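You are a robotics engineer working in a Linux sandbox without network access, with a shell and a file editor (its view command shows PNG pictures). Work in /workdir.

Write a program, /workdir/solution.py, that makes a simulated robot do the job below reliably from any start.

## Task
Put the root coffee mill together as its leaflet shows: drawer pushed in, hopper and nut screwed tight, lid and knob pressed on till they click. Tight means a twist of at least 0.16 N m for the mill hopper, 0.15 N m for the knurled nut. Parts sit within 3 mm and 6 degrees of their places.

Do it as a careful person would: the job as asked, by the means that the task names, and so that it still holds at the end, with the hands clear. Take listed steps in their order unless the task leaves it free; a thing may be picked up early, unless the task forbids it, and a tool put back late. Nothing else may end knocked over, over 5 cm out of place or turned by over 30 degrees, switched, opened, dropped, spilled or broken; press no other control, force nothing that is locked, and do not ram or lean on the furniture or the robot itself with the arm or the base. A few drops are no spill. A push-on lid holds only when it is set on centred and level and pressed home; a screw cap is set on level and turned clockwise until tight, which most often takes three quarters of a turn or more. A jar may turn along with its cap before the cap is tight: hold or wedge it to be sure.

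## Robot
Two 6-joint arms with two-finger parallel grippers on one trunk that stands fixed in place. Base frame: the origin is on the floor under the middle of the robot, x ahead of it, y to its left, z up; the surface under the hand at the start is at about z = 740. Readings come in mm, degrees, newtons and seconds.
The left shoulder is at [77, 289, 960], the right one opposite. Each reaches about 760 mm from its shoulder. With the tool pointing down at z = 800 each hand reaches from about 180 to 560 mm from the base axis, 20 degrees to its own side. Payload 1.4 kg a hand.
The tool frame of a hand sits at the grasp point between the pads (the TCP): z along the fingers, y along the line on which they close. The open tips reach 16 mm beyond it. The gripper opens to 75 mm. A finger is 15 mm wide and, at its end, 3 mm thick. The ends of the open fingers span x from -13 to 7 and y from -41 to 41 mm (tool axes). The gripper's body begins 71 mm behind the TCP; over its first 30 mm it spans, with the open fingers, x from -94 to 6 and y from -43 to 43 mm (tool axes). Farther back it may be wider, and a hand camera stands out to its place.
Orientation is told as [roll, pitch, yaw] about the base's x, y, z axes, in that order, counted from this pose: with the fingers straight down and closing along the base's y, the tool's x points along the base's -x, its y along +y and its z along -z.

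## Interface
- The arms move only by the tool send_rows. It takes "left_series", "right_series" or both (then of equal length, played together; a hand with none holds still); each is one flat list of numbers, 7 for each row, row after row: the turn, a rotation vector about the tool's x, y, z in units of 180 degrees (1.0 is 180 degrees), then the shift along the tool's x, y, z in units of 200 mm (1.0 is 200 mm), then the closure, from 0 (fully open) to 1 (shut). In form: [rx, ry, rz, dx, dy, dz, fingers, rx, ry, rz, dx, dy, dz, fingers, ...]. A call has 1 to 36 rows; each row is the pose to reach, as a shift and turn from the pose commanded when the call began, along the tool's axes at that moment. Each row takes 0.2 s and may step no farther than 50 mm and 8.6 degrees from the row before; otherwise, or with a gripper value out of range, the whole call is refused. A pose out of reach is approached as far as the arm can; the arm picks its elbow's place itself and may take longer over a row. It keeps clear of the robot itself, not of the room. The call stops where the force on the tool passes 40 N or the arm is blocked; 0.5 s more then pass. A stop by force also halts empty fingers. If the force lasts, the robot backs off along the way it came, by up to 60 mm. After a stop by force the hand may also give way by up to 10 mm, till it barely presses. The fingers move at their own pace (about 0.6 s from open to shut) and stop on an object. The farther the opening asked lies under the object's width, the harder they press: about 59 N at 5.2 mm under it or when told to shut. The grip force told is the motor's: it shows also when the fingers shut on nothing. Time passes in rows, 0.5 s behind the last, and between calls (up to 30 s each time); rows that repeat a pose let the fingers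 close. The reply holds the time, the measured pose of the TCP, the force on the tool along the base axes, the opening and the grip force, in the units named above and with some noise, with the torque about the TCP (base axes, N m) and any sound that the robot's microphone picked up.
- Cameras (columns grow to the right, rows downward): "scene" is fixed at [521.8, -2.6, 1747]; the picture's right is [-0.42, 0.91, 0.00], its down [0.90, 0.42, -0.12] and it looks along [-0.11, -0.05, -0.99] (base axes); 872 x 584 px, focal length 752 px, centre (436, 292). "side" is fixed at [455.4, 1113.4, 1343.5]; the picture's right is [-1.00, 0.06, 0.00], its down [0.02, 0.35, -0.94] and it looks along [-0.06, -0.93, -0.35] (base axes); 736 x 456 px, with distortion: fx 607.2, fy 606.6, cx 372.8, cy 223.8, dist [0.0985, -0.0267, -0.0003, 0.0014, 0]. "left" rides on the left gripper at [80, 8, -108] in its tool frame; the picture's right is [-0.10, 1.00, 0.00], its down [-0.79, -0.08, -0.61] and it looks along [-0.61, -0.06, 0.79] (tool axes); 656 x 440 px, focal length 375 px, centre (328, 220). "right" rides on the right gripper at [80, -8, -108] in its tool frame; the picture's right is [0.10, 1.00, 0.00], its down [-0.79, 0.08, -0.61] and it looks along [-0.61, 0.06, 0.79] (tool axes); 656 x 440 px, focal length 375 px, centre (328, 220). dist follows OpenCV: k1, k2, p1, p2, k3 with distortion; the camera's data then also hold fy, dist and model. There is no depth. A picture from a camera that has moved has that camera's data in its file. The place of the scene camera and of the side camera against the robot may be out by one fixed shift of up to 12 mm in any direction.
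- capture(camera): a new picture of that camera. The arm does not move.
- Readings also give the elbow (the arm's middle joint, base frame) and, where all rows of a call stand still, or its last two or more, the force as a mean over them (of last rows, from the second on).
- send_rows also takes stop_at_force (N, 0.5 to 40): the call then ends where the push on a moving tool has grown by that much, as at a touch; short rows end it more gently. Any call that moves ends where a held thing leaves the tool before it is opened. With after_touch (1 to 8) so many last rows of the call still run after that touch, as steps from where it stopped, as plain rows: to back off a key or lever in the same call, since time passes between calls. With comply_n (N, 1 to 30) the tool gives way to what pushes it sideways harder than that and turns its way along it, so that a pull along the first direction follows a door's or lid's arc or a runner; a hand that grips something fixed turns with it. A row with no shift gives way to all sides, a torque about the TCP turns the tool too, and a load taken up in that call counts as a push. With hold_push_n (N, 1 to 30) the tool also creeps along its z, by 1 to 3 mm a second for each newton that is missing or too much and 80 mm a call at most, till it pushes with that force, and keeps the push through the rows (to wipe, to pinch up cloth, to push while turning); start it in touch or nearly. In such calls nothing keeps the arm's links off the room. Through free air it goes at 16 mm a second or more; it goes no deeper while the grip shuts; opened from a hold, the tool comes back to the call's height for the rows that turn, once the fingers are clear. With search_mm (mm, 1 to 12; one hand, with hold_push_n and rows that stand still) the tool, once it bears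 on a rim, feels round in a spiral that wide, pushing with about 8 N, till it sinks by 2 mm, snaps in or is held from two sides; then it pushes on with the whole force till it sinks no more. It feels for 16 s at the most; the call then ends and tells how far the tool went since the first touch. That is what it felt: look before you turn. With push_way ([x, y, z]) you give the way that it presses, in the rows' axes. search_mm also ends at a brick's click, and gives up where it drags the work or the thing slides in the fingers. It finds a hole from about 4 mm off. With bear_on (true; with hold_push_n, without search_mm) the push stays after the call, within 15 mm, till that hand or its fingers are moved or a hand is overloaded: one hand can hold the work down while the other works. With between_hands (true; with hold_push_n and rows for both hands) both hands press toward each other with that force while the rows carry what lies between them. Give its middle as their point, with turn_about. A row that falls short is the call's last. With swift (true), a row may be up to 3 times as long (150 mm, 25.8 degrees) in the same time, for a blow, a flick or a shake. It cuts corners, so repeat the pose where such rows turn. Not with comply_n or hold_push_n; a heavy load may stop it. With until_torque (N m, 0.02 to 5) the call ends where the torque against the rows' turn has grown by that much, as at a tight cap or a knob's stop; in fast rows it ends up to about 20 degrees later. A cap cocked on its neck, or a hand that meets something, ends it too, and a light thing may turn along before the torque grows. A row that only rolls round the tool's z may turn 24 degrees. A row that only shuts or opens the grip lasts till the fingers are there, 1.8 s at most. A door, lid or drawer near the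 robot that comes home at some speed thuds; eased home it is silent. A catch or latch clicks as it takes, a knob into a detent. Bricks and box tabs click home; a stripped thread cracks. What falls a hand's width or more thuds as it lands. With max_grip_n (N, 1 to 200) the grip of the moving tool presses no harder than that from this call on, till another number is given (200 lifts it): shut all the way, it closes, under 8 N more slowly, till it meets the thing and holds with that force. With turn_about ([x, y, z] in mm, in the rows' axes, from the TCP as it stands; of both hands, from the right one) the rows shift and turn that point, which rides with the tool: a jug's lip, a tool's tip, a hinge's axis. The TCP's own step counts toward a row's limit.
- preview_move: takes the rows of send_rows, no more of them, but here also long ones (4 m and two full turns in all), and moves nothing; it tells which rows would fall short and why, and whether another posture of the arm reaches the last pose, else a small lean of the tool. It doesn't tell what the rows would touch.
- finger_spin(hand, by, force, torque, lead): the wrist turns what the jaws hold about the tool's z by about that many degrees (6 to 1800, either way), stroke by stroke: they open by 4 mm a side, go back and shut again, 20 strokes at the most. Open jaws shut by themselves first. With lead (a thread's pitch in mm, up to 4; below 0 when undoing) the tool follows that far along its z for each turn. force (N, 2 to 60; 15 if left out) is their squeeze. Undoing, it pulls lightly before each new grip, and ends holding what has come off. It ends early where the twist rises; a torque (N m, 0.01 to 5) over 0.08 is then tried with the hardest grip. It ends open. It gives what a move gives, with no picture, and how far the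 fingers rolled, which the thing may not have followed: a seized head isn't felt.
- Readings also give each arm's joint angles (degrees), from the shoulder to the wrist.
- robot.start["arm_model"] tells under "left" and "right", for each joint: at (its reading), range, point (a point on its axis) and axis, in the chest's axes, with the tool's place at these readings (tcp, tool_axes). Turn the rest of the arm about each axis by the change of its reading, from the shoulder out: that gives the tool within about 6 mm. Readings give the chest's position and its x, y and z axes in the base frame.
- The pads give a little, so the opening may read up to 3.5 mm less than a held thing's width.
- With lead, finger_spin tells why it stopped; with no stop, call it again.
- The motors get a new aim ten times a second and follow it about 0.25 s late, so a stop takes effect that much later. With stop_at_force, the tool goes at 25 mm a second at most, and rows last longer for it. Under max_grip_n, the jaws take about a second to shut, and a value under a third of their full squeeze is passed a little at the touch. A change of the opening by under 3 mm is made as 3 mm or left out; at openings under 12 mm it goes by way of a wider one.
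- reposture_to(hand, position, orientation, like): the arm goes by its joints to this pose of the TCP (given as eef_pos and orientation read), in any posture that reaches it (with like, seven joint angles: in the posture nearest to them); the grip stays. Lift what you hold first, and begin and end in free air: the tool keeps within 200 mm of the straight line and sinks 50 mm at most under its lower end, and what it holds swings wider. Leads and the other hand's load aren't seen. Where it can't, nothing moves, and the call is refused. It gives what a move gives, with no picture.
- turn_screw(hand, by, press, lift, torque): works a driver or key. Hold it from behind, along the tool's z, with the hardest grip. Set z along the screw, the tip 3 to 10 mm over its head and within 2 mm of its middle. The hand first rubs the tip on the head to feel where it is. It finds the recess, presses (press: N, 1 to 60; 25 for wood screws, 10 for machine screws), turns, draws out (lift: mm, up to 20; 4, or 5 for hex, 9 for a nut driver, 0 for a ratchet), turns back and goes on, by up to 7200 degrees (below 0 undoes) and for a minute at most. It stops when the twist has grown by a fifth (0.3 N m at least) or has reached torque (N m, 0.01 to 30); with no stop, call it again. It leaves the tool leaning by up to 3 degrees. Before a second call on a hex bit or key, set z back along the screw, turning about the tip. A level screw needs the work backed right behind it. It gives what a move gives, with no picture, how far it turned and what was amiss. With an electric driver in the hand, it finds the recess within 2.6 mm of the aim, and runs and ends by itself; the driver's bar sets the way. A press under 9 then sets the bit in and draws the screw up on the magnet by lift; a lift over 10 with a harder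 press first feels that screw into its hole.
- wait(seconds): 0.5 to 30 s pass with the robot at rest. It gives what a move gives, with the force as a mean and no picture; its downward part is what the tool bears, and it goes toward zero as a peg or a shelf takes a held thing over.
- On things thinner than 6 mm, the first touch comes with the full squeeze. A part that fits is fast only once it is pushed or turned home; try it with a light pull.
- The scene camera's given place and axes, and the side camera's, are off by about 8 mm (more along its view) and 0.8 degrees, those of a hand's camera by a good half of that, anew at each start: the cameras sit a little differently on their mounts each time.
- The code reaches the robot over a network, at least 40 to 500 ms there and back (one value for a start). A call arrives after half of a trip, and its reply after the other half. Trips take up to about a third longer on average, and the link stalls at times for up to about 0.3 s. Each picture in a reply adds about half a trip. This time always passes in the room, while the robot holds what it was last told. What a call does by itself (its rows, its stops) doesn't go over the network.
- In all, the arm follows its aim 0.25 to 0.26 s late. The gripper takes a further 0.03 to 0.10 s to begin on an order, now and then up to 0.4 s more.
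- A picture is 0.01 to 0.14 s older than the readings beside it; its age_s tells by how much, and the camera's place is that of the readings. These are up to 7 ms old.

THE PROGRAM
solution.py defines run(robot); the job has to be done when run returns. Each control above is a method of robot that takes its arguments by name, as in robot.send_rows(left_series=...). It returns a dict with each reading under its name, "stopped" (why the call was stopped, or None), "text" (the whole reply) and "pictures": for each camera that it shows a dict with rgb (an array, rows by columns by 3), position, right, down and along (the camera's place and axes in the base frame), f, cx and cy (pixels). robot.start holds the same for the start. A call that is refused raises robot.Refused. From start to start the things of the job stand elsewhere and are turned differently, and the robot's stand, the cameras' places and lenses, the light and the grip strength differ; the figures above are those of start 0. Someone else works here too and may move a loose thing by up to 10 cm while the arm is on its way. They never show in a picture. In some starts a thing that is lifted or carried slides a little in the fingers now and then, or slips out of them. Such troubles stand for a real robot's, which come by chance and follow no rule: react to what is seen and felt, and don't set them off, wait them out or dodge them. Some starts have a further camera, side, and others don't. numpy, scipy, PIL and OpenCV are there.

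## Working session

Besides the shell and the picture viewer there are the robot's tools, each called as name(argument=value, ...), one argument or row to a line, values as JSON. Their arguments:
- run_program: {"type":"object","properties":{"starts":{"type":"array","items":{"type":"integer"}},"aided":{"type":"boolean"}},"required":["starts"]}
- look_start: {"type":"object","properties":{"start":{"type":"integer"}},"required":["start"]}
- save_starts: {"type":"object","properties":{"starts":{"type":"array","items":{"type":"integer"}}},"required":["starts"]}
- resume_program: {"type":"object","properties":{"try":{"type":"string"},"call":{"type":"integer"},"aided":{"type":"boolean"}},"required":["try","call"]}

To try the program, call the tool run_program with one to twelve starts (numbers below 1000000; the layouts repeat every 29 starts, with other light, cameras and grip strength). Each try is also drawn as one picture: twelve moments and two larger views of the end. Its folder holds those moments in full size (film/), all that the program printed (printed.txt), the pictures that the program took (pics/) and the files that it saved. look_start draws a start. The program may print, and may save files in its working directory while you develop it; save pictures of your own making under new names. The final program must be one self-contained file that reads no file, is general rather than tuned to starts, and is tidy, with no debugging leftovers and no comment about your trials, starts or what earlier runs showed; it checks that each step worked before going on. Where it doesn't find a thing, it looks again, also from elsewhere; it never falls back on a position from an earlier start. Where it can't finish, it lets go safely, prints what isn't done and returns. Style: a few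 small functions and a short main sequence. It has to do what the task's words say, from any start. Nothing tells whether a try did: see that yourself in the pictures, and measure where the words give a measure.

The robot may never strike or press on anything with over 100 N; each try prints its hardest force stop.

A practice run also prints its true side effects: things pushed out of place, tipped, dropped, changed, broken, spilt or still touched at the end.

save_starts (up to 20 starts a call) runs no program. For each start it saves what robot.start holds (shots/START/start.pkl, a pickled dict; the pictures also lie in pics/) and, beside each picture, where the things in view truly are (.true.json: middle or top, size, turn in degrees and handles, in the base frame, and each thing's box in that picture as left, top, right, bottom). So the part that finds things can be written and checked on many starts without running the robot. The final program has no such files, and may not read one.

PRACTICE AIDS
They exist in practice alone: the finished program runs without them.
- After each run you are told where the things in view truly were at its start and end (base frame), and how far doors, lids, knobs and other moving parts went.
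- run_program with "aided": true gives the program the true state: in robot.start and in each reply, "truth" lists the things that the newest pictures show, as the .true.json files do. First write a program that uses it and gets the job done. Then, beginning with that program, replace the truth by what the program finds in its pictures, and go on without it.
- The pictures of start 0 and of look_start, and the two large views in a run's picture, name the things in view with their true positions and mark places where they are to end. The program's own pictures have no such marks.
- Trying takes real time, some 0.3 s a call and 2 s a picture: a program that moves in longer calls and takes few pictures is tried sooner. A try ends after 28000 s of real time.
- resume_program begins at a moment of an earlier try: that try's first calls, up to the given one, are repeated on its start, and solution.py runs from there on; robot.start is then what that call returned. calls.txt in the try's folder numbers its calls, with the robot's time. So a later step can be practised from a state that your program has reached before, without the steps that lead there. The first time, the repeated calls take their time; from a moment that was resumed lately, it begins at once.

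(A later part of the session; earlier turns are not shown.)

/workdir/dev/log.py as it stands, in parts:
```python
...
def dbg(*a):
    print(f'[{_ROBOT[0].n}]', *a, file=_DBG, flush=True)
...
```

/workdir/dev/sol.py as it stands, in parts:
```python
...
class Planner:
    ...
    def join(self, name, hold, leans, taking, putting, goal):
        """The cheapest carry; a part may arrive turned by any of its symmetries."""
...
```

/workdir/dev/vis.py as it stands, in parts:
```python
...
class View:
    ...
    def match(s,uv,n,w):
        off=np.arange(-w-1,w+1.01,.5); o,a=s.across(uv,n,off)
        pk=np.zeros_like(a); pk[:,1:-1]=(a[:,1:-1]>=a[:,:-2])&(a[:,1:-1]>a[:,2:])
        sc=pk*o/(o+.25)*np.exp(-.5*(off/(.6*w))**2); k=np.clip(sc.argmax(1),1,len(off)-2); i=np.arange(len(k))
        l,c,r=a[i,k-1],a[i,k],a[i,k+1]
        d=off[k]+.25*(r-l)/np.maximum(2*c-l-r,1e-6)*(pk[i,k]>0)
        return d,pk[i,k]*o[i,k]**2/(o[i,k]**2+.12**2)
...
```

run_program(
  starts=[0,1,2,3,4,5,6,12,29,32,58,7],
)

```text
start 0: the program ran to its end; ended at 101 s after 34 calls; force stops 0; side effects: none; picture: runs/023_start0/film.png
truly, at the start (base frame, mm): mill drawer middle [452.0, 117.0, 758.0], turned -143.0 degrees; burr spindle middle [376.0, -180.0, 794.0], turned -166.0 degrees; ring burr middle [597.0, -118.0, 748.0], turned 80.0 degrees; spacer ring middle [425.0, 39.0, 744.0], turned -42.0 degrees; mill crank middle [332.0, 39.0, 753.0], turned 14.0 degrees; mill hopper middle [651.0, -40.0, 765.0], turned -172.0 degrees; hopper lid middle [403.0, -62.0, 749.0], turned -170.0 degrees; knurled nut middle [280.0, -126.0, 748.0], turned 88.0 degrees; crank knob middle [581.0, 102.0, 754.0], turned -159.0 degrees; spindle block middle [376.0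, -180.0, 748.0], turned -166.0 degrees; roof peg middle [181.0, -380.0, 760.0], turned -135.0 degrees; peg block middle [164.0, -397.0, 751.0], turned -135.0 degrees; coffee mill leaflet middle [665.0, -279.0, 873.0], turned -131.0 degrees; vent cowl middle [206.0, -475.0, 755.0], turned -135.0 degrees; root coffee carton middle [627.0, 278.0, 750.0], turned -38.0 degrees
truly, at the end (base frame, mm): mill drawer middle [452.0, 117.0, 758.0], turned -143.0 degrees; burr spindle middle [376.0, -180.0, 794.0], turned -166.0 degrees; ring burr middle [597.0, -118.0, 748.0], turned 80.0 degrees; spacer ring middle [425.0, 39.0, 744.0], turned -42.0 degrees; mill crank middle [332.0, 39.0, 753.0], turned 14.0 degrees; mill hopper middle [651.0, -40.0, 765.0], turned -172.0 degrees; hopper lid middle [403.0, -62.0, 749.0], turned -170.0 degrees; knurled nut middle [280.0, -126.0, 748.0], turned 88.0 degrees; crank knob middle [581.0, 102.0, 754.0], turned -159.0 degrees; root drying tray middle [83.0, -507.0, 751.0], turned -135.0 degrees; vent cowl middle [206.0, -475.0, 755.0], turned -135.0 degrees; roof peg middle [181.0, -380.0, 760.0], turned -135.0 degrees; peg block middle [164.0, -397.0, 751.0], turned -135.0 degrees; drying safe leaflet middle [156.0, -863.0, 873.0], turned -135.0 degrees
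truly, parts that move: yellow mailer right inner wall turns from 90 (shut) to 0 (open) degrees: 0 at the start, 0 to 0 on the way, 0 at the end

start 1: the program ran to its end; ended at 103 s after 34 calls; force stops 0; side effects: none; picture: runs/023_start1/film.png
truly, at the start (base frame, mm): mill drawer middle [339.0, 186.0, 758.0], turned -129.0 degrees; burr spindle middle [550.0, -151.0, 794.0], turned -86.0 degrees; ring burr middle [532.0, 205.0, 748.0], turned -170.0 degrees; spacer ring middle [426.0, -133.0, 744.0], turned 165.0 degrees; mill crank middle [390.0, -3.0, 753.0], turned 105.0 degrees; mill hopper middle [639.0, -28.0, 765.0], turned 43.0 degrees; hopper lid middle [307.0, -96.0, 749.0], turned 22.0 degrees; knurled nut middle [455.0, 136.0, 748.0], turned 28.0 degrees; crank knob middle [598.0, 131.0, 754.0], turned -83.0 degrees; leaf drying tray middle [362.0, -420.0, 751.0], turned -90.0 degrees; flower drying tray middle [362.0, -570.0, 751.0], turned -90.0 degrees; roof peg middle [497.0, -439.0, 760.0], turned -90.0 degrees; roof peg middle [497.0, -391.0, 760.0], turned -90.0 degrees; peg block middle [497.0, -415.0, 751.0], turned -90.0 degrees; root coffee carton middle [347.0, 390.0, 750.0], turned 7.0 degrees; root drying tray middle [517.0, -550.0, 751.0], turned -90.0 degrees
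truly, at the end (base frame, mm): mill drawer middle [339.0, 186.0, 758.0], turned -129.0 degrees; burr spindle middle [550.0, -151.0, 794.0], turned -86.0 degrees; ring burr middle [532.0, 205.0, 748.0], turned -170.0 degrees; spacer ring middle [426.0, -133.0, 744.0], turned 165.0 degrees; mill crank middle [390.0, -3.0, 753.0], turned 105.0 degrees; mill hopper middle [639.0, -28.0, 765.0], turned 43.0 degrees; hopper lid middle [307.0, -96.0, 749.0], turned 22.0 degrees; knurled nut middle [455.0, 136.0, 748.0], turned 28.0 degrees; crank knob middle [598.0, 131.0, 754.0], turned -83.0 degrees; yellow mailer right front ear middle [321.0, 571.0, 741.0], turned to -0.0 degrees (shut 90.0, open 0.0); flower drying tray middle [362.0, -570.0, 751.0], turned -90.0 degrees; leaf drying tray middle [362.0, -420.0, 751.0], turned -90.0 degrees; root coffee carton middle [347.0, 390.0, 750.0], turned 7.0 degrees; yellow mailer front wall middle [320.0, 690.0, 741.0], turned to 0.0 degrees (shut 90.0, open 0.0); yellow mailer right wall top middle [405.0, 527.0, 741.0], turned to 0.0 degrees (shut 90.0, open 0.0); yellow mailer right inner wall middle [405.0, 494.0, 741.0], turned to 0.0 degrees (shut 90.0, open 0.0)
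truly, parts that move: yellow mailer right front ear turns from 90 (shut) to 0 (open) degrees: -0 at the start, -0 to -0 on the way, -0 at the end; yellow mailer front wall turns from 90 (shut) to 0 (open) degrees: 0 at the start, 0 to 0 on the way, 0 at the end; yellow mailer right wall top turns from 90 (shut) to 0 (open) degrees: 0 at the start, 0 to 0 on the way, 0 at the end; yellow mailer right inner wall turns from 90 (shut) to 0 (open) degrees: 0 at the start, 0 to 0 on the way, 0 at the end; yellow mailer right outer wall turns from 90 (shut) to 0 (open) degrees: -0 at the start, -0 to -0 on the way, -0 at the end

start 2: the program ran to its end; ended at 114 s after 34 calls; force stops 0; side effects: none; picture: runs/023_start2/film.png
truly, at the start (base frame, mm): mill drawer middle [594.0, 237.0, 758.0], turned 114.0 degrees; burr spindle middle [535.0, -161.0, 794.0], turned -94.0 degrees; ring burr middle [461.0, 129.0, 748.0], turned 80.0 degrees; spacer ring middle [599.0, -144.0, 744.0], turned -40.0 degrees; mill crank middle [433.0, -212.0, 753.0], turned 153.0 degrees; mill hopper middle [379.0, 152.0, 765.0], turned 7.0 degrees; hopper lid middle [359.0, 22.0, 749.0], turned 76.0 degrees; knurled nut middle [571.0, 118.0, 748.0], turned 138.0 degrees; crank knob middle [390.0, -68.0, 754.0], turned 150.0 degrees; root coffee carton middle [347.0, 390.0, 750.0], turned 7.0 degrees; yellow mailer right front ear middle [322.0, 571.0, 741.0], turned to -0.0 degrees (shut 90.0, open 0.0); yellow mailer right inner wall middle [405.0, 494.0, 741.0], turned to 0.0 degrees (shut 90.0, open 0.0); yellow mailer right wall top middle [405.0, 527.0, 741.0], turned to 0.0 degrees (shut 90.0, open 0.0); yellow mailer right outer wall middle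 [405.0, 561.0, 741.0], turned to -0.0 degrees (shut 90.0, open 0.0); yellow mailer front wall middle [321.0, 690.0, 741.0], turned to 0.0 degrees (shut 90.0, open 0.0); wrapped soap middle [492.0, 395.0, 749.0], turned -5.0 degrees
truly, at the end (base frame, mm): mill drawer middle [594.0, 237.0, 758.0], turned 114.0 degrees; burr spindle middle [535.0, -161.0, 794.0], turned -94.0 degrees; ring burr middle [461.0, 129.0, 748.0], turned 80.0 degrees; spacer ring middle [599.0, -144.0, 744.0], turned -40.0 degrees; mill crank middle [433.0, -212.0, 753.0], turned 153.0 degrees; mill hopper middle [379.0, 152.0, 765.0], turned 7.0 degrees; hopper lid middle [359.0, 22.0, 749.0], turned 76.0 degrees; knurled nut middle [571.0, 118.0, 748.0], turned 138.0 degrees; crank knob middle [390.0, -68.0, 754.0], turned 150.0 degrees; yellow mailer right front ear middle [322.0, 571.0, 741.0], turned to -0.0 degrees (shut 90.0, open 0.0); flower drying tray middle [362.0, -570.0, 751.0], turned -90.0 degrees; leaf drying tray middle [362.0, -420.0, 751.0], turned -90.0 degrees; yellow mailer front wall middle [321.0, 690.0, 741.0], turned to 0.0 degrees (shut 90.0, open 0.0); root coffee carton middle [347.0, 390.0, 750.0], turned 7.0 degrees; yellow mailer right wall top middle [405.0, 527.0, 741.0], turned to 0.0 degrees (shut 90.0, open 0.0); yellow mailer right outer wall middle [405.0, 561.0, 741.0], turned to -0.0 degrees (shut 90.0, open 0.0)
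truly, parts that move: yellow mailer right front ear turns from 90 (shut) to 0 (open) degrees: -0 at the start, -0 to -0 on the way, -0 at the end; yellow mailer right inner wall turns from 90 (shut) to 0 (open) degrees: 0 at the start, 0 to 0 on the way, 0 at the end; yellow mailer right wall top turns from 90 (shut) to 0 (open) degrees: 0 at the start, 0 to 0 on the way, 0 at the end; yellow mailer right outer wall turns from 90 (shut) to 0 (open) degrees: -0 at the start, -0 to -0 on the way, -0 at the end; yellow mailer front wall turns from 90 (shut) to 0 (open) degrees: 0 at the start, 0 to 0 on the way, 0 at the end

start 3: the program ran to its end; ended at 103 s after 34 calls; force stops 0; side effects: none; picture: runs/023_start3/film.png
truly, at the start (base frame, mm): mill drawer middle [576.0, 80.0, 758.0], turned -179.0 degrees; burr spindle middle [497.0, -313.0, 794.0], turned -143.0 degrees; ring burr middle [437.0, -264.0, 748.0], turned 63.0 degrees; spacer ring middle [313.0, -37.0, 744.0], turned 108.0 degrees; mill crank middle [290.0, -202.0, 753.0], turned -73.0 degrees; mill hopper middle [666.0, -25.0, 765.0], turned 133.0 degrees; hopper lid middle [323.0, -309.0, 749.0], turned -169.0 degrees; knurled nut middle [407.0, -61.0, 748.0], turned 39.0 degrees; crank knob middle [482.0, 12.0, 754.0], turned -104.0 degrees; roof peg middle [216.0, -416.0, 760.0], turned -135.0 degrees; peg block middle [199.0, -433.0, 751.0], turned -135.0 degrees; roof peg middle [182.0, -450.0, 760.0], turned -135.0 degrees; spindle block middle [497.0, -313.0, 748.0], turned -143.0 degrees; leaf drying tray middle [100.0, -341.0, 751.0], turned -135.0 degrees; vent cowl middle [242.0, -511.0, 755.0], turned -135.0 degrees; root drying tray middle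 [118.0, -542.0, 751.0], turned -135.0 degrees
truly, at the end (base frame, mm): mill drawer middle [576.0, 80.0, 758.0], turned -179.0 degrees; burr spindle middle [497.0, -313.0, 794.0], turned -143.0 degrees; ring burr middle [437.0, -264.0, 748.0], turned 63.0 degrees; spacer ring middle [313.0, -37.0, 744.0], turned 108.0 degrees; mill crank middle [290.0, -202.0, 753.0], turned -73.0 degrees; mill hopper middle [666.0, -25.0, 765.0], turned 133.0 degrees; hopper lid middle [323.0, -309.0, 749.0], turned -169.0 degrees; knurled nut middle [407.0, -61.0, 748.0], turned 39.0 degrees; crank knob middle [482.0, 12.0, 754.0], turned -104.0 degrees; roof peg middle [182.0, -450.0, 760.0], turned -135.0 degrees; root drying tray middle [118.0, -542.0, 751.0], turned -135.0 degrees; roof peg middle [216.0, -416.0, 760.0], turned -135.0 degrees; vent cowl middle [242.0, -511.0, 755.0], turned -135.0 degrees; peg block middle [199.0, -433.0, 751.0], turned -135.0 degrees; leaf drying tray middle [100.0, -341.0, 751.0], turned -135.0 degrees

start 4: the program ran to its end; ended at 102 s after 34 calls; force stops 0; side effects: none; picture: runs/023_start4/film.png
truly, at the start (base frame, mm): mill drawer middle [367.0, 100.0, 758.0], turned -112.0 degrees; burr spindle middle [627.0, -8.0, 794.0], turned -101.0 degrees; ring burr middle [543.0, -199.0, 748.0], turned -101.0 degrees; spacer ring middle [298.0, -69.0, 744.0], turned -39.0 degrees; mill crank middle [378.0, -26.0, 753.0], turned 68.0 degrees; mill hopper middle [631.0, 213.0, 765.0], turned 12.0 degrees; hopper lid middle [467.0, -107.0, 749.0], turned 59.0 degrees; knurled nut middle [505.0, 319.0, 748.0], turned 173.0 degrees; crank knob middle [494.0, 232.0, 754.0], turned 141.0 degrees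; leaf drying tray middle [362.0, -320.0, 751.0], turned -90.0 degrees; roof peg middle [497.0, -291.0, 760.0], turned -90.0 degrees; peg block middle [497.0, -315.0, 751.0], turned -90.0 degrees; roof peg middle [497.0, -339.0, 760.0], turned -90.0 degrees; spindle block middle [627.0, -8.0, 748.0], turned -101.0 degrees; root coffee carton middle [347.0, 490.0, 750.0], turned 7.0 degrees
truly, at the end (base frame, mm): mill drawer middle [367.0, 100.0, 758.0], turned -112.0 degrees; burr spindle middle [627.0, -8.0, 794.0], turned -101.0 degrees; ring burr middle [543.0, -199.0, 748.0], turned -101.0 degrees; spacer ring middle [298.0, -69.0, 744.0], turned -39.0 degrees; mill crank middle [378.0, -26.0, 753.0], turned 68.0 degrees; mill hopper middle [631.0, 213.0, 765.0], turned 12.0 degrees; hopper lid middle [467.0, -107.0, 749.0], turned 59.0 degrees; knurled nut middle [505.0, 319.0, 748.0], turned 173.0 degrees; crank knob middle [494.0, 232.0, 754.0], turned 141.0 degrees; root coffee carton middle [347.0, 490.0, 750.0], turned 7.0 degrees; flower drying tray middle [362.0, -470.0, 751.0], turned -90.0 degrees; yellow mailer right front ear middle [322.0, 671.0, 741.0], turned to -0.0 degrees (shut 90.0, open 0.0); yellow mailer right inner wall middle [405.0, 594.0, 741.0], turned to 0.0 degrees (shut 90.0, open 0.0); yellow mailer right wall top middle [405.0, 627.0, 741.0], turned to 0.0 degrees (shut 90.0, open 0.0); leaf drying tray middle [362.0, -320.0, 751.0], turned -90.0 degrees
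truly, parts that move: yellow mailer right front ear turns from 90 (shut) to 0 (open) degrees: -0 at the start, -0 to -0 on the way, -0 at the end; yellow mailer right inner wall turns from 90 (shut) to 0 (open) degrees: 0 at the start, 0 to 0 on the way, 0 at the end; yellow mailer right wall top turns from 90 (shut) to 0 (open) degrees: 0 at the start, 0 to 0 on the way, 0 at the end; yellow mailer right outer wall turns from 90 (shut) to 0 (open) degrees: -0 at the start, -0 to -0 on the way, -0 at the end; yellow mailer front wall turns from 90 (shut) to 0 (open) degrees: 0 at the start, 0 to 0 on the way, 0 at the end

start 5: the program ran to its end; ended at 103 s after 34 calls; force stops 0; side effects: none; picture: runs/023_start5/film.png
truly, at the start (base frame, mm): mill drawer middle [527.0, 46.0, 758.0], turned 173.0 degrees; burr spindle middle [398.0, -218.0, 794.0], turned -137.0 degrees; ring burr middle [291.0, -146.0, 748.0], turned 138.0 degrees; spacer ring middle [447.0, -375.0, 744.0], turned -132.0 degrees; mill crank middle [417.0, -294.0, 753.0], turned 63.0 degrees; mill hopper middle [661.0, -66.0, 765.0], turned 131.0 degrees; hopper lid middle [430.0, -78.0, 749.0], turned 52.0 degrees; knurled nut middle [618.0, -115.0, 748.0], turned -143.0 degrees; crank knob middle [321.0, -235.0, 754.0], turned 76.0 degrees; roof peg middle [216.0, -416.0, 760.0], turned -135.0 degrees; spindle block middle [398.0, -218.0, 748.0], turned -137.0 degrees; peg block middle [199.0, -433.0, 751.0], turned -135.0 degrees; roof peg middle [182.0, -450.0, 760.0], turned -135.0 degrees; leaf drying tray middle [100.0, -341.0, 751.0], turned -135.0 degrees; vent cowl middle [242.0, -511.0, 755.0], turned -135.0 degrees; root drying tray middle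 [118.0, -542.0, 751.0], turned -135.0 degrees
truly, at the end (base frame, mm): mill drawer middle [527.0, 46.0, 758.0], turned 173.0 degrees; burr spindle middle [398.0, -218.0, 794.0], turned -137.0 degrees; ring burr middle [291.0, -146.0, 748.0], turned 138.0 degrees; spacer ring middle [447.0, -375.0, 744.0], turned -132.0 degrees; mill crank middle [417.0, -294.0, 753.0], turned 63.0 degrees; mill hopper middle [661.0, -66.0, 765.0], turned 131.0 degrees; hopper lid middle [430.0, -78.0, 749.0], turned 52.0 degrees; knurled nut middle [618.0, -115.0, 748.0], turned -143.0 degrees; crank knob middle [321.0, -235.0, 754.0], turned 76.0 degrees; roof peg middle [182.0, -450.0, 760.0], turned -135.0 degrees; root drying tray middle [118.0, -542.0, 751.0], turned -135.0 degrees; roof peg middle [216.0, -416.0, 760.0], turned -135.0 degrees; vent cowl middle [242.0, -511.0, 755.0], turned -135.0 degrees; peg block middle [199.0, -433.0, 751.0], turned -135.0 degrees; flower drying tray middle [-6.0, -447.0, 751.0], turned -135.0 degrees; leaf drying tray middle [100.0, -341.0, 751.0], turned -135.0 degrees

start 6: the program ran to its end; ended at 110 s after 34 calls; force stops 0; side effects: none; picture: runs/023_start6/film.png
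truly, at the start (base frame, mm): mill drawer middle [681.0, -57.0, 758.0], turned 60.0 degrees; burr spindle middle [438.0, -216.0, 794.0], turned -113.0 degrees; ring burr middle [376.0, -274.0, 748.0], turned 104.0 degrees; spacer ring middle [398.0, -96.0, 744.0], turned 28.0 degrees; mill crank middle [322.0, -118.0, 753.0], turned -92.0 degrees; mill hopper middle [624.0, -173.0, 765.0], turned 139.0 degrees; hopper lid middle [480.0, 31.0, 749.0], turned 112.0 degrees; knurled nut middle [324.0, -10.0, 748.0], turned 157.0 degrees; crank knob middle [581.0, 18.0, 754.0], turned -86.0 degrees; spindle block middle [438.0, -216.0, 748.0], turned -113.0 degrees; roof peg middle [181.0, -380.0, 760.0], turned -135.0 degrees; peg block middle [164.0, -397.0, 751.0], turned -135.0 degrees; roof peg middle [147.0, -414.0, 760.0], turned -135.0 degrees; vent cowl middle [206.0, -475.0, 755.0], turned -135.0 degrees; leaf drying tray middle [65.0, -305.0, 751.0], turned -135.0 degrees; coffee mill leaflet middle [720.0, -305.0, 873.0], turned -132.0 degrees
truly, at the end (base frame, mm): mill drawer middle [681.0, -57.0, 758.0], turned 60.0 degrees; burr spindle middle [438.0, -216.0, 794.0], turned -113.0 degrees; ring burr middle [376.0, -274.0, 748.0], turned 104.0 degrees; spacer ring middle [398.0, -96.0, 744.0], turned 28.0 degrees; mill crank middle [322.0, -118.0, 753.0], turned -92.0 degrees; mill hopper middle [624.0, -173.0, 765.0], turned 139.0 degrees; hopper lid middle [480.0, 31.0, 749.0], turned 112.0 degrees; knurled nut middle [324.0, -10.0, 748.0], turned 157.0 degrees; crank knob middle [581.0, 18.0, 754.0], turned -86.0 degrees; roof peg middle [147.0, -414.0, 760.0], turned -135.0 degrees; root drying tray middle [83.0, -507.0, 751.0], turned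 -135.0 degrees; vent cowl middle [206.0, -475.0, 755.0], turned -135.0 degrees; roof peg middle [181.0, -380.0, 760.0], turned -135.0 degrees; peg block middle [164.0, -397.0, 751.0], turned -135.0 degrees; leaf drying tray middle [65.0, -305.0, 751.0], turned -135.0 degrees; drying safe leaflet middle [156.0, -863.0, 873.0], turned -135.0 degrees
truly, parts that move: yellow mailer right inner wall turns from 90 (shut) to 0 (open) degrees: 0 at the start, 0 to 0 on the way, 0 at the end

start 12: the program ran to its end; ended at 103 s after 34 calls; force stops 0; side effects: none; picture: runs/023_start12/film.png
truly, at the start (base frame, mm): mill drawer middle [389.0, -23.0, 758.0], turned 102.0 degrees; burr spindle middle [552.0, -108.0, 794.0], turned -74.0 degrees; ring burr middle [545.0, 163.0, 748.0], turned 53.0 degrees; spacer ring middle [647.0, -139.0, 744.0], turned 38.0 degrees; mill crank middle [440.0, -155.0, 753.0], turned 89.0 degrees; mill hopper middle [356.0, 147.0, 765.0], turned -138.0 degrees; hopper lid middle [325.0, -158.0, 749.0], turned 52.0 degrees; knurled nut middle [418.0, 242.0, 748.0], turned -169.0 degrees; crank knob middle [260.0, 21.0, 754.0], turned 130.0 degrees; root coffee carton middle [347.0, 390.0, 750.0], turned 7.0 degrees; spindle block middle [552.0, -108.0, 748.0], turned -74.0 degrees; leaf drying tray middle [362.0, -420.0, 751.0], turned -90.0 degrees
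truly, at the end (base frame, mm): mill drawer middle [389.0, -23.0, 758.0], turned 102.0 degrees; burr spindle middle [552.0, -108.0, 794.0], turned -74.0 degrees; ring burr middle [545.0, 163.0, 748.0], turned 53.0 degrees; spacer ring middle [647.0, -139.0, 744.0], turned 38.0 degrees; mill crank middle [440.0, -155.0, 753.0], turned 89.0 degrees; mill hopper middle [356.0, 147.0, 765.0], turned -138.0 degrees; hopper lid middle [325.0, -158.0, 749.0], turned 52.0 degrees; knurled nut middle [418.0, 242.0, 748.0], turned -169.0 degrees; crank knob middle [260.0, 21.0, 754.0], turned 130.0 degrees; yellow mailer right front ear middle [322.0, 571.0, 741.0], turned to -0.0 degrees (shut 90.0, open 0.0); flower drying tray middle [362.0, -570.0, 751.0], turned -90.0 degrees; yellow mailer front wall middle [321.0, 690.0, 741.0], turned to 0.0 degrees (shut 90.0, open 0.0); root coffee carton middle [347.0, 390.0, 750.0], turned 7.0 degrees; leaf drying tray middle [362.0, -420.0, 751.0], turned -90.0 degrees; yellow mailer right wall top middle [405.0, 527.0, 741.0], turned to 0.0 degrees (shut 90.0, open 0.0); yellow mailer right outer wall middle [405.0, 561.0, 741.0], turned to -0.0 degrees (shut 90.0, open 0.0)
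truly, parts that move: yellow mailer right front ear turns from 90 (shut) to 0 (open) degrees: -0 at the start, -0 to -0 on the way, -0 at the end; yellow mailer front wall turns from 90 (shut) to 0 (open) degrees: 0 at the start, 0 to 0 on the way, 0 at the end; yellow mailer right wall top turns from 90 (shut) to 0 (open) degrees: 0 at the start, 0 to 0 on the way, 0 at the end; yellow mailer right outer wall turns from 90 (shut) to 0 (open) degrees: -0 at the start, -0 to -0 on the way, -0 at the end; yellow mailer right inner wall turns from 90 (shut) to 0 (open) degrees: 0 at the start, 0 to 0 on the way, 0 at the end; yellow mailer right back ear turns from 90 (shut) to 0 (open) degrees: 0 at the start, 0 to 0 on the way, 0 at the end

start 29: the program ran to its end; ended at 106 s after 34 calls; force stops 0; side effects: none; picture: runs/023_start29/film.png
truly, at the start (base frame, mm): mill drawer middle [452.0, 117.0, 758.0], turned -143.0 degrees; burr spindle middle [376.0, -180.0, 794.0], turned -166.0 degrees; ring burr middle [597.0, -118.0, 748.0], turned 80.0 degrees; spacer ring middle [425.0, 39.0, 744.0], turned -42.0 degrees; mill crank middle [332.0, 39.0, 753.0], turned 14.0 degrees; mill hopper middle [651.0, -40.0, 765.0], turned -172.0 degrees; hopper lid middle [403.0, -62.0, 749.0], turned -170.0 degrees; knurled nut middle [280.0, -126.0, 748.0], turned 88.0 degrees; crank knob middle [581.0, 102.0, 754.0], turned -159.0 degrees; spindle block middle [376.0, -180.0, 748.0], turned -166.0 degrees; roof peg middle [181.0, -380.0, 760.0], turned -135.0 degrees; leaf drying tray middle [65.0, -305.0, 751.0], turned -135.0 degrees; peg block middle [164.0, -397.0, 751.0], turned -135.0 degrees; roof peg middle [147.0, -414.0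, 760.0], turned -135.0 degrees; coffee mill leaflet middle [665.0, -279.0, 873.0], turned -131.0 degrees; root coffee carton middle [627.0, 278.0, 750.0], turned -38.0 degrees
truly, at the end (base frame, mm): mill drawer middle [452.0, 117.0, 758.0], turned -143.0 degrees; burr spindle middle [376.0, -180.0, 794.0], turned -166.0 degrees; ring burr middle [597.0, -118.0, 748.0], turned 80.0 degrees; spacer ring middle [425.0, 39.0, 744.0], turned -42.0 degrees; mill crank middle [332.0, 39.0, 753.0], turned 14.0 degrees; mill hopper middle [651.0, -40.0, 765.0], turned -172.0 degrees; hopper lid middle [403.0, -62.0, 749.0], turned -170.0 degrees; knurled nut middle [280.0, -126.0, 748.0], turned 88.0 degrees; crank knob middle [581.0, 102.0, 754.0], turned -159.0 degrees; roof peg middle [147.0, -414.0, 760.0], turned -135.0 degrees; root drying tray middle [83.0, -507.0, 751.0], turned -135.0 degrees; vent cowl middle [206.0, -475.0, 755.0], turned -135.0 degrees; roof peg middle [181.0, -380.0, 760.0], turned -135.0 degrees; peg block middle [164.0, -397.0, 751.0], turned -135.0 degrees; leaf drying tray middle [65.0, -305.0, 751.0], turned -135.0 degrees; drying safe leaflet middle [156.0, -863.0, 873.0], turned -135.0 degrees
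truly, parts that move: yellow mailer right inner wall turns from 90 (shut) to 0 (open) degrees: 0 at the start, 0 to 0 on the way, 0 at the end

start 32: the program ran to its end; ended at 104 s after 34 calls; force stops 0; side effects: none; picture: runs/023_start32/film.png
truly, at the start (base frame, mm): mill drawer middle [576.0, 80.0, 758.0], turned -179.0 degrees; burr spindle middle [497.0, -313.0, 794.0], turned -143.0 degrees; ring burr middle [437.0, -264.0, 748.0], turned 63.0 degrees; spacer ring middle [313.0, -37.0, 744.0], turned 108.0 degrees; mill crank middle [290.0, -202.0, 753.0], turned -73.0 degrees; mill hopper middle [666.0, -25.0, 765.0], turned 133.0 degrees; hopper lid middle [323.0, -309.0, 749.0], turned -169.0 degrees; knurled nut middle [407.0, -61.0, 748.0], turned 39.0 degrees; crank knob middle [482.0, 12.0, 754.0], turned -104.0 degrees; roof peg middle [216.0, -416.0, 760.0], turned -135.0 degrees; peg block middle [199.0, -433.0, 751.0], turned -135.0 degrees; roof peg middle [182.0, -450.0, 760.0], turned -135.0 degrees; leaf drying tray middle [100.0, -341.0, 751.0], turned -135.0 degrees; spindle block middle [497.0, -313.0, 748.0], turned -143.0 degrees; vent cowl middle [242.0, -511.0, 755.0], turned -135.0 degrees; root drying tray middle [118.0, -542.0, 751.0], turned -135.0 degrees
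truly, at the end (base frame, mm): mill drawer middle [576.0, 80.0, 758.0], turned -179.0 degrees; burr spindle middle [497.0, -313.0, 794.0], turned -143.0 degrees; ring burr middle [437.0, -264.0, 748.0], turned 63.0 degrees; spacer ring middle [313.0, -37.0, 744.0], turned 108.0 degrees; mill crank middle [290.0, -202.0, 753.0], turned -73.0 degrees; mill hopper middle [666.0, -25.0, 765.0], turned 133.0 degrees; hopper lid middle [323.0, -309.0, 749.0], turned -169.0 degrees; knurled nut middle [407.0, -61.0, 748.0], turned 39.0 degrees; crank knob middle [482.0, 12.0, 754.0], turned -104.0 degrees; roof peg middle [182.0, -450.0, 760.0], turned -135.0 degrees; root drying tray middle [118.0, -542.0, 751.0], turned -135.0 degrees; roof peg middle [216.0, -416.0, 760.0], turned -135.0 degrees; vent cowl middle [242.0, -511.0, 755.0], turned -135.0 degrees; peg block middle [199.0, -433.0, 751.0], turned -135.0 degrees; flower drying tray middle [-6.0, -447.0, 751.0], turned -135.0 degrees; leaf drying tray middle [100.0, -341.0, 751.0], turned -135.0 degrees

start 58: the program ran to its end; ended at 101 s after 34 calls; force stops 0; side effects: none; picture: runs/023_start58/film.png
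truly, at the start (base frame, mm): mill drawer middle [452.0, 117.0, 758.0], turned -143.0 degrees; burr spindle middle [376.0, -180.0, 794.0], turned -166.0 degrees; ring burr middle [597.0, -118.0, 748.0], turned 80.0 degrees; spacer ring middle [425.0, 39.0, 744.0], turned -42.0 degrees; mill crank middle [332.0, 39.0, 753.0], turned 14.0 degrees; mill hopper middle [651.0, -40.0, 765.0], turned -172.0 degrees; hopper lid middle [403.0, -62.0, 749.0], turned -170.0 degrees; knurled nut middle [280.0, -126.0, 748.0], turned 88.0 degrees; crank knob middle [581.0, 102.0, 754.0], turned -159.0 degrees; spindle block middle [376.0, -180.0, 748.0], turned -166.0 degrees; roof peg middle [181.0, -380.0, 760.0], turned -135.0 degrees; peg block middle [164.0, -397.0, 751.0], turned -135.0 degrees; leaf drying tray middle [65.0, -305.0, 751.0], turned -135.0 degrees; roof peg middle [147.0, -414.0, 760.0], turned -135.0 degrees; vent cowl middle [206.0, -475.0, 755.0], turned -135.0 degrees; coffee mill leaflet middle [665.0, -279.0, 873.0], turned -131.0 degrees
truly, at the end (base frame, mm): mill drawer middle [452.0, 117.0, 758.0], turned -143.0 degrees; burr spindle middle [376.0, -180.0, 794.0], turned -166.0 degrees; ring burr middle [597.0, -118.0, 748.0], turned 80.0 degrees; spacer ring middle [425.0, 39.0, 744.0], turned -42.0 degrees; mill crank middle [332.0, 39.0, 753.0], turned 14.0 degrees; mill hopper middle [651.0, -40.0, 765.0], turned -172.0 degrees; hopper lid middle [403.0, -62.0, 749.0], turned -170.0 degrees; knurled nut middle [280.0, -126.0, 748.0], turned 88.0 degrees; crank knob middle [581.0, 102.0, 754.0], turned -159.0 degrees; roof peg middle [147.0, -414.0, 760.0], turned -135.0 degrees; root drying tray middle [83.0, -507.0, 751.0], turned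 -135.0 degrees; vent cowl middle [206.0, -475.0, 755.0], turned -135.0 degrees; roof peg middle [181.0, -380.0, 760.0], turned -135.0 degrees; peg block middle [164.0, -397.0, 751.0], turned -135.0 degrees; leaf drying tray middle [65.0, -305.0, 751.0], turned -135.0 degrees; drying safe leaflet middle [156.0, -863.0, 873.0], turned -135.0 degrees
truly, parts that move: yellow mailer right inner wall turns from 90 (shut) to 0 (open) degrees: 0 at the start, 0 to 0 on the way, 0 at the end

start 7: the program ran to its end; ended at 104 s after 34 calls; force stops 0; side effects: none; picture: runs/023_start7/film.png
truly, at the start (base frame, mm): mill drawer middle [427.0, -162.0, 758.0], turned -10.0 degrees; burr spindle middle [474.0, -268.0, 794.0], turned -166.0 degrees; ring burr middle [543.0, 6.0, 748.0], turned -86.0 degrees; spacer ring middle [672.0, -116.0, 744.0], turned -37.0 degrees; mill crank middle [518.0, 131.0, 753.0], turned -25.0 degrees; mill hopper middle [654.0, 17.0, 765.0], turned -94.0 degrees; hopper lid middle [363.0, -300.0, 749.0], turned -169.0 degrees; knurled nut middle [284.0, -32.0, 748.0], turned -166.0 degrees; crank knob middle [439.0, 67.0, 754.0], turned 171.0 degrees; roof peg middle [252.0, -380.0, 760.0], turned -135.0 degrees; spindle block middle [474.0, -268.0, 748.0], turned -166.0 degrees; peg block middle [235.0, -397.0, 751.0], turned -135.0 degrees; roof peg middle [218.0, -414.0, 760.0], turned -135.0 degrees; leaf drying tray middle [136.0, -305.0, 751.0], turned -135.0 degrees; vent cowl middle [277.0, -475.0, 755.0], turned -135.0 degrees; coffee mill leaflet middle [676.0, -308.0, 873.0], turned -138.0 degrees
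truly, at the end (base frame, mm): mill drawer middle [427.0, -162.0, 758.0], turned -10.0 degrees; burr spindle middle [474.0, -268.0, 794.0], turned -166.0 degrees; ring burr middle [543.0, 6.0, 748.0], turned -86.0 degrees; spacer ring middle [672.0, -116.0, 744.0], turned -37.0 degrees; mill crank middle [518.0, 131.0, 753.0], turned -25.0 degrees; mill hopper middle [654.0, 17.0, 765.0], turned -94.0 degrees; hopper lid middle [363.0, -300.0, 749.0], turned -169.0 degrees; knurled nut middle [284.0, -32.0, 748.0], turned -166.0 degrees; crank knob middle [439.0, 67.0, 754.0], turned 171.0 degrees; root drying tray middle [153.0, -507.0, 751.0], turned -135.0 degrees; roof peg middle [218.0, -414.0, 760.0], turned -135.0 degrees; vent cowl middle [277.0, -475.0, 755.0], turned -135.0 degrees; peg block middle [235.0, -397.0, 751.0], turned -135.0 degrees; roof peg middle [252.0, -380.0, 760.0], turned -135.0 degrees; leaf drying tray middle [136.0, -305.0, 751.0], turned -135.0 degrees; drying safe leaflet middle [227.0, -863.0, 873.0], turned -135.0 degrees
```

```bash
cd /workdir; for d in runs/023_start*; do echo $d; grep " f \[" $d/dbg.txt | cut -c1-150 | sed 's/nominal.*droop//'; done | head -100; grep " f \[" runs/023_start0/dbg.txt
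```

```text
runs/023_start0
[7] left 0 f [ 18  63  85  86 109  50] [25 72 90 87 92 54]  [ -5 -19   6  -5  18   6]
[12] left 330 f [39 96 99 90 80 80] [ 36 105 107  93  83  70]  [  0 -30  11 -18   8  -7]
[17] left 460 f [ 34 108  77  84  85  70] [ 25 130 112 103  95  60]  [ 10 -25 -15   8   0   3]
[23] right 0 f [ 23  67  99 109 102  66] [ 25  68  99 104  95  65]  [ 10 -10  -9  -9  -2  16]
[28] right 330 f [28 80 80 90 89 65] [35 85 87 98 80 70]  [ -8 -16  -4  -8  17 -22]
[33] right 460 f [ 29 139 122 113  90  65] [ 33 148 139 132  79  65]  [  1 -18 -15 -17  16 -18]
runs/023_start1
[7] left 0 f [ 24  86 117 112  70  70] [ 21 110 137 118  61  70]  [  0   5 -27   3  10 -10]
[12] left 330 f [ 12 127 112  87  76  55] [ 20 117 115  99  70  55]  [ -4 -10 -10 -10  13 -10]
[17] left 460 f [ 30 132  70  74  65  65] [ 35 128  95 104  65  70]  [  3 -23  30 -42  10   5]
[23] right 0 f [43 84 88 83 74 80] [ 47  63  92 100  78  80]  [ 23   3 -12 -10  -8   0]
[28] right 330 f [ 48  91 108 100  74 100] [ 45 104 136 120  75 100]  [ -3 -28   9 -26  15  -4]
[33] right 460 f [ 30 122  60  59  85  80] [ 32 132  94  90  71  85]  [ -7 -22  12 -24  31  -9]
runs/023_start12
[7] left 0 f [25 74 90 96 70 70] [ 28  82 108 114  69  70]  [  4 -31  21 -24   3  -9]
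[12] left 330 f [ 40  74  85 101  72  71] [ 31  77  86 101  65  75]  [-15 -15 -10  -8  16 -22]
[17] left 460 f [ 33 130 101  94  64  75] [ 32 130 107  98  54  75]  [  4 -10 -14  -8  -2 -12]
[23] right 0 f [ 52  85 108  92  72  85] [ 64  81 100  99  62  86]  [ -7  23 -30 -13  12  -4]
[28] right 330 f [42 98 91 91 66 80] [ 34 123 131 110  77  81]  [  2 -17   0 -16  -3  -8]
[33] right 460 f [ 25 130 105  95  90  40] [ 26 145 136 114  94  55]  [ -5 -37  21 -28  -1 -13]
runs/023_start2
[7] left 0 f [36 63 75 76 86 80] [21 51 62 73 96 70]  [ 26 -17 -12 -11 -28  29]
[12] left 330 f [47 92 84 89 74 70] [ 39 101  88  86  79  80]  [ -5 -39  17 -18   7 -11]
[17] left 460 f [ 38 120  60  75  66  75] [ 23 107  44  65  81  70]  [ -2 -16   0 -27 -11  -1]
[23] right 0 f [ 51  61  78 101  75  90] [ 36  54  89 112  81  65]  [ 16  -4 -24  15   1   5]
[28] right 330 f [ 35 104  86  90  95  75] [ 27 121 106  94 101  65]  [ 16 -21  10 -15   5   0]
[33] right 460 f [ 31 130  70  90  86  75] [ 29 151  89  95  90  65]  [  3 -25  13 -22   5   0]
runs/023_start29
[7] left 0 f [36 65 89 90 76 70] [40 70 98 97 80 75]  [ -2 -12  11 -12  -1  15]
[12] left 330 f [ 52  95 101  94  76  80] [37 72 67 61 81 65]  [ -1  -3 -26  17  16 -10]
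[17] left 460 f [ 38 135 119 106  81  70] [ 29 148 139 117  85  65]  [  9  -5 -37   4  -7 -19]
[23] right 0 f [ 34  73  95 103  84  60] [27 65 84 91 93 54]  [  1 -14   2 -14  -4   5]
[28] right 330 f [ 31 102 100  88  80  70] [ 36  97 101 101  86  70]  [  4 -11  -9  -3  -4  -5]
[33] right 460 f [ 37 129 106 107  86  70] [ 25 139 111 107 100  55]  [  8 -24  -9  -6  -7   0]
runs/023_start3
[7] left 0 f [50 62 78 79 60 85] [30 72 85 83 75 80]  [  8 -20   2 -18  -6   0]
[12] left 330 f [ 24 106 103  81  77  69] [ 28 115 101  83  74  75]  [-26 -24 -14   8  13 -23]
[17] left 460 f [ 36 141 109  97  65  75] [ 32 141 105 105  74  60]  [-10 -23  -7  -8  -1   3]
[23] right 0 f [51 58 85 76 70 85] [ 56  83 106  86  75  90]  [ -4 -30  22 -34  -4  10]
[28] right 330 f [ 35 110 115  90  90  80] [ 23 120 115  95  89  60]  [ -9  -4 -24  -6   0  -7]
[33] right 460 f [ 44 127 100  94  79  90] [ 43 120  84  80  69  80]  [  0 -21  -9 -10   5  -9]
runs/023_start32
[7] left 0 f [36 69 86 85 71 65] [23 82 97 96 87 65]  [  5  -3 -11 -14  -9 -16]
[12] left 330 f [ 26 117 111  97  91  75] [ 31 107  96  88  86  75]  [ -6  -3 -24   3  21 -10]
[17] left 460 f [ 33 124  84  87  69  65] [ 20 127  92  87  85  60]  [ 13 -21   0 -11 -20  -5]
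[23] right 0 f [44 62 83 85 84 85] [50 64 79 73 80 80]  [  2 -27  19 -19   2  21]
[28] right 330 f [ 34 115 106  89  95  65] [32 99 94 81 89 65]  [ -9  -6 -21  -7  11  -8]
[33] right 460 f [ 39 133 108 106  90  75] [ 38 135 101 100  89  80]  [ -1 -32 -15  -7  12 -13]
runs/023_start4
[7] left 0 f [ 29  93 118  99  90  65] [ 41  88 111  97  71  70]  [-18  27 -48  10   1 -10]
[12] left 330 f [ 39 116 113  87  79  65] [ 44 127 123 100  82  74]  [ -3 -23  -7  -9  -1  -4]
[17] left 460 f [ 49 144 120 100  65  75] [ 44 139 110  95  70  70]  [ -3  -6 -11 -27   1   0]
[23] right 0 f [45 78 88 99 75 90] [45 45 68 77 65 90]  [  5   6 -30  15  15   0]
[28] right 330 f [ 11 102 111 106  90  70] [24 86 86 84 89 70]  [ -4   1 -40   5   3   8]
[33] right 460 f [ 28 125  86  90  79  70] [ 28 126 101 109  79  70]  [  5 -35  11 -29   0  -3]
runs/023_start5
[7] left 0 f [20 64 83 83 95 55] [17 63 78 79 93 60]  [  7 -21   1  -7  10  -9]
[12] left 330 f [ 22 107 115 104  86  60] [ 26 109 111 100  90  55]  [ -7 -20 -13   1  12 -22]
[17] left 460 f [ 18 164 151 125  94  55] [ 27 139 115 105  89  65]  [ -7   0 -52  19  20 -13]
[23] right 0 f [ 44  88 117 109  64  75] [ 42  73 100  97  58  90]  [-8 -1 -9 -8  8 -1]
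[28] right 330 f [ 23 107 104  95  89  50] [ 35 108 103 103  75  60]  [-20   0 -11 -20  22 -30]
[33] right 460 f [ 31 140 104 106  76  55] [ 26 148 121 111  75  65]  [-19 -11  -3 -18  23 -24]
runs/023_start58
[7] left 0 f [28 73 90 81 94 60] [34 63 85 81 79 65]  [-11   0 -30   0  13   6]
[12] left 330 f [ 41 109 122 108  86  70] [ 42 112 128 110  86  60]  [ 13   0 -23   9  -6   0]
[17] left 460 f [ 24 125 106 104  86  60] [ 33 127 103  93  79  60]  [ -2 -12 -26  12  13  -9]
[23] right 0 f [40 53 90 97 75 80] [40 60 91 99 90 75]  [  7 -16  -7 -11 -12  14]
[28] right 330 f [38 90 84 81 84 70] [47 79 78 84 86 75]  [ -1 -13  -8 -12   5 -20]
[33] right 460 f [ 22 144 124 111  91  65] [ 22 137 119 115  91  70]  [  5  -7 -19 -12  10 -15]
runs/023_start6
[7] left 0 f [25 69 80 81 75 60] [34 72 86 82 74 65]  [ -4   3 -25   2   6  -5]
[12] left 330 f [ 17 101  96  94  88  80] [27 99 83 83 74 70]  [-12  -7 -25  -1  16   1]
[17] left 460 f [ 25 138  95  97  80  85] [ 32 135  95 100  66  90]  [ -5 -23   7 -20  20  -8]
[23] right 0 f [26 75 85 81 83 79] [32 78 94 92 81 75]  [ -3 -21  11 -22  -2  14]
[28] right 330 f [28 98 85 81 79 45] [28 94 80 80 84 50]  [ -3  -7 -19   3  -4   4]
[33] right 460 f [ 30 165 129 121  78  70] [ 26 156 116 106  79  70]  [ -1  -3 -30  11   7   3]
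runs/023_start7
[7] left 0 f [53 79 96 95 74 65] [ 54  89 111 105  70  70]  [ -6 -14  -7  -9  10 -10]
[12] left 330 f [20 79 86 90 80 75] [32 84 91 90 81 85]  [-15 -23   1 -20   9 -16]
[17] left 460 f [ 34 150 140 105  80  70] [ 27 135 105  95  79  55]  [-13 -13 -34  -7  21  -6]
[23] right 0 f [ 22  90 104  96  91  70] [19 73 94 97 80 60]  [-11  14 -24 -13  19 -20]
[28] right 330 f [28 97 93 90 84 65] [ 33 107 103  91  84  85]  [ -9 -30  16 -21   6 -27]
[33] right 460 f [ 29 131  92  78  90  65] [ 28 128  97  94  94  80]  [  4 -28   6 -26  -5 -13]
[7] left 0 f [ 18  63  85  86 109  50] [25 72 90 87 92 54] nominal [ 35 106  95  85  75  55] droop [ -5 -19   6  -5  18   6]
[12] left 330 f [39 96 99 90 80 80] [ 36 105 107  93  83  70] nominal [ 35 119  95  85  75  55] droop [  0 -30  11 -18   8  -7]
[17] left 460 f [ 34 108  77  84  85  70] [ 25 130 112 103  95  60] nominal [ 35 147  95  85  75  55] droop [ 10 -25 -15   8   0   3]
[23] right 0 f [ 23  67  99 109 102  66] [ 25  68  99 104  95  65] nominal [ 35 106  95  85  75  55] droop [ 10 -10  -9  -9  -2  16]
[28] right 330 f [28 80 80 90 89 65] [35 85 87 98 80 70] nominal [ 35 119  95  85  75  55] droop [ -8 -16  -4  -8  17 -22]
[33] right 460 f [ 29 139 122 113  90  65] [ 33 148 139 132  79  65] nominal [ 35 146  95  85  75  55] droop [  1 -18 -15 -17  16 -18]
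```

```bash
cd /workdir; for r in 021_start29 021_start3 021_start4; do echo $r; python3 - <<E
import re
out=[]
for l in open('runs/$r/dbg.txt'):
    m=re.match(r'\[(\d+)\]   follow (\w) (\d+) miss \[(.*)\] (.*)',l)
    if m and not m.group(5).strip():
        x,y,z=map(float,m.group(4).split()); d=int(m.group(3))
        if d<8: out.append(f"{m.group(1)}{m.group(2)}:{x:.1f},{z:.1f}")
print(' '.join(out))
E
done; sed -n '/^\[52[0-9]\]/p' runs/021_start3/dbg.txt | cut -c1-150
```

```text
021_start29
23r:1.7,3.2 25r:0.3,1.0 27r:1.3,-0.0 33r:2.1,1.6 42l:0.2,0.2 47l:-1.4,-1.3 57l:0.5,-0.2 59l:1.1,-0.3 61l:-0.7,-1.6 65l:0.4,-0.0 67l:-0.2,0.7 68l:-0.4,0.0 69l:-0.6,-0.2 70l:1.0,1.4 72l:-0.3,-0.3 73l:0.1,-0.4 74l:-1.3,-0.7 75l:1.1,-0.4 82l:2.6,2.8 102r:-1.0,-0.2 105r:-2.0,-3.4 109r:-0.2,-1.8 111r:-1.5,-2.3 112r:0.8,0.5 113r:-1.1,-3.5 114r:0.6,-0.7 116r:-0.2,-0.4 128r:-2.8,-4.7 130r:-0.2,-0.8 132r:-2.0,-3.8 136r:-0.5,-0.7 140r:1.0,-0.5 141r:0.9,1.2 142r:-0.1,0.7 144r:0.6,1.2 146r:-1.7,-1.5 147r:0.4,0.7 152r:2.3,1.7 160r:-2.2,-1.2 162r:3.3,5.0 163r:0.5,1.9 164r:0.3,-0.5 166r:-8.5,-15.3 168r:1.1,1.7 172r:1.1,-2.5 176r:1.5,1.2 177r:0.3,0.0 372r:0.2,-0.3 374r:1.9,1.1 375r:-2.8,-1.5 376r:-0.2,1.0 378r:-1.3,-0.3 382r:2.3,2.8 383r:-0.7,-3.5 384r:0.0,-1.4 386r:0.3,0.6 388r:-0.6,0.6 412r:-0.1,1.9 422r:0.7,2.4 424r:0.6,-1.3 425r:1.2,1.1 427r:-1.3,-1.4 431r:1.3,0.2 432r:-0.8,-1.6 433r:0.4,-0.9 451l:2.4,0.8 453l:1.6,0.2 454l:1.2,0.2 456l:-2.5,-1.8 462l:2.4,3.5 471r:-0.6,-0.5 474r:-1.6,-1.3 478r:0.2,0.2 480r:-0.7,-1.0 481r:0.3,0.9 482r:-1.5,-0.8 483r:0.5,2.4 485r:0.6,-1.0 486r:0.6,-0.4 487r:-0.3,-0.4 502r:-1.1,0.5 505r:1.0,0.6 509r:1.5,-5.0 510r:1.1,-3.5 511r:0.9,-3.5 512r:0.8,-2.4 514r:0.3,1.0 516r:0.2,0.6 794l:0.5,-0.2 796l:-1.0,-0.5 798l:-0.1,-0.1 802l:-0.1,3.6 803l:0.6,0.4 804l:0.4,0.2
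021_start3
26l:-0.1,-2.7 28l:-0.5,-0.5 30l:-4.8,-8.8 32l:3.6,5.4 38l:1.7,3.4 45r:-0.2,-1.6 47r:-0.4,0.7 49r:0.5,2.6 50r:0.5,0.6 52r:-0.5,-3.4 58r:3.6,4.2 64r:-2.6,-1.4 66r:1.4,0.8 67r:1.8,0.8 68r:0.7,0.6 70r:-0.4,-3.0 74r:0.7,-0.4 75r:-1.6,-1.6 76r:1.2,2.1 77r:1.7,1.5 79r:0.1,0.8 81r:-0.9,2.7 82r:1.0,-0.2 83r:-0.2,-1.8 84r:2.1,1.5 91r:0.1,3.6 114r:0.5,-0.1 117r:-1.4,-2.1 121r:-0.5,-1.4 122r:-0.4,0.4 124r:0.8,1.7 125r:-0.1,0.4 138r:-0.0,-0.3 140r:1.9,0.8 141r:0.7,0.1 143r:-0.4,0.4 147r:0.5,0.9 151r:-1.3,-4.8 152r:-0.8,1.1 153r:1.3,0.9 154r:0.7,1.7 156r:-0.3,-1.5 157r:0.2,1.0 171r:2.4,5.6 173r:-0.0,0.5 175r:-0.6,2.3 179r:0.0,-0.2 183r:0.2,1.3 388r:0.6,0.6 391r:-0.9,-0.6 395r:2.0,5.1 396r:2.1,8.0 402r:-0.9,-0.7 410r:1.7,0.1 412r:-2.7,-1.2 413r:-0.1,0.1 415r:-0.6,-1.0 419r:1.8,6.0 420r:-0.5,-2.8 421r:-0.1,-3.6 422r:0.1,2.7 424r:-0.0,0.7 449r:-0.4,0.4 459r:0.3,0.1 462r:1.0,0.6 466r:1.8,3.1 467r:-0.6,-3.4 468r:-0.6,-2.1 469r:-1.1,-4.3 471r:-0.2,1.2 488r:-1.3,-0.9 490r:0.7,-0.2 494r:0.5,-0.7 495r:-0.8,-0.4 496r:0.2,1.8 498r:-0.0,-1.0 514r:-2.2,-1.8 516r:0.2,0.4 518r:-1.7,-0.5 522r:-0.0,0.0 524r:-0.0,-2.3 525r:0.0,-3.2 526r:-0.3,-3.0 527r:-0.1,2.6 529r:0.0,3.9 530r:-0.3,-4.8
021_start4
26l:1.1,1.3 29l:-2.6,-2.9 33l:0.1,1.1 34l:-0.4,0.2 35l:-0.0,-0.2 43l:-1.2,0.4 53l:-1.7,-1.8 63r:0.5,-1.3 66r:-1.9,-4.5 68r:-1.3,-2.9 78r:-1.5,-2.4 80r:1.3,3.7 81r:-0.5,-1.3 82r:0.4,2.7 84r:-5.1,-11.5 86r:2.0,6.3 90r:1.1,4.9 91r:-1.5,-4.2 92r:0.5,2.1 93r:0.2,0.6 95r:0.8,-0.5 96r:-0.2,1.4 97r:-0.2,-1.8 99r:0.0,2.1 100r:0.7,0.1 101r:-0.3,0.1 113r:-0.7,-1.6 115r:-0.2,1.3 116r:2.8,2.1 117r:-1.1,-0.3 119r:-1.2,-1.1 127r:4.2,8.2 128r:-1.5,-3.6 129r:-0.9,-0.5 130r:0.0,-1.3 136r:2.3,2.4 147l:-1.1,-1.4 149l:0.0,0.4 151l:-3.8,-6.0 157l:0.0,2.2 158l:1.6,-0.2 159l:-0.0,-0.2 160l:-0.9,-0.6 162l:0.8,-0.0 359l:3.2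,5.7 361l:-1.7,-1.5 362l:1.6,3.7 363l:-1.5,-1.2 365l:-0.4,-1.1 369l:0.9,0.9 370l:0.3,-0.6 394l:0.2,0.2 397l:0.1,-0.2 401l:0.1,-1.1 416l:1.0,1.9 418l:0.2,0.1 420l:-2.0,-7.8 422l:2.2,4.5 427l:-0.9,3.5 428l:0.2,1.5 430l:0.5,0.9 431l:-0.5,-3.2 432l:-0.0,-2.2 433l:0.2,-3.2 435l:-0.2,2.8 436l:0.4,0.3 437l:-0.8,-0.8 438l:-0.1,3.1 453l:0.5,-0.2 456l:-0.4,-0.3 460l:0.1,1.9 462l:-0.9,-4.2 463l:-0.9,-2.9 464l:-0.8,-3.9 465l:-0.8,-2.9 467l:-1.1,-3.5 468l:-1.1,-2.4 469l:-1.3,0.2 470l:-1.4,1.7 746l:1.1,1.9 756l:0.3,0.0 759l:-1.6,-2.7 763l:-0.2,0.8
[520]   follow r 67 miss [-2.   1.5 -2.3] 
[520] t=1303 line_up
[521]   fit mill s=0.52 n=733 d=[-3.4  1.6  0.7  0.1  0.2  0.4]
[521]   fit nut s=0.50 n=79 d=[-0.3 -0.1  0.  -0.2  0.2  0. ]
[522]   follow r 0 miss [-0.  -0.5  0. ] 
[523]   fit mill s=0.51 n=733 d=[ 0.1  0.1  0.4 -0.  -0.1  0. ]
[523]   fit nut s=0.53 n=79 d=[-0.3 -0.2  0.1 -0.1  0.2  0. ]
[524]   follow r 0 miss [-0.   0.7 -2.3] 
[525]   follow r 0 miss [ 0.   0.6 -3.2] 
[526]   follow r 0 miss [-0.3 -1.4 -3. ] 
[527]   follow r 0 miss [-0.1  1.1  2.6] 
[528]   fit mill s=0.52 n=747 d=[-0.2  1.5  0.1  0.  -0.1  0.1]
[528]   fit nut s=0.50 n=79 d=[-0.2 -0.  -0.1 -0.3  0.2 -0. ]
[529]   follow r 1 miss [ 0.  -0.2  3.9] 
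```

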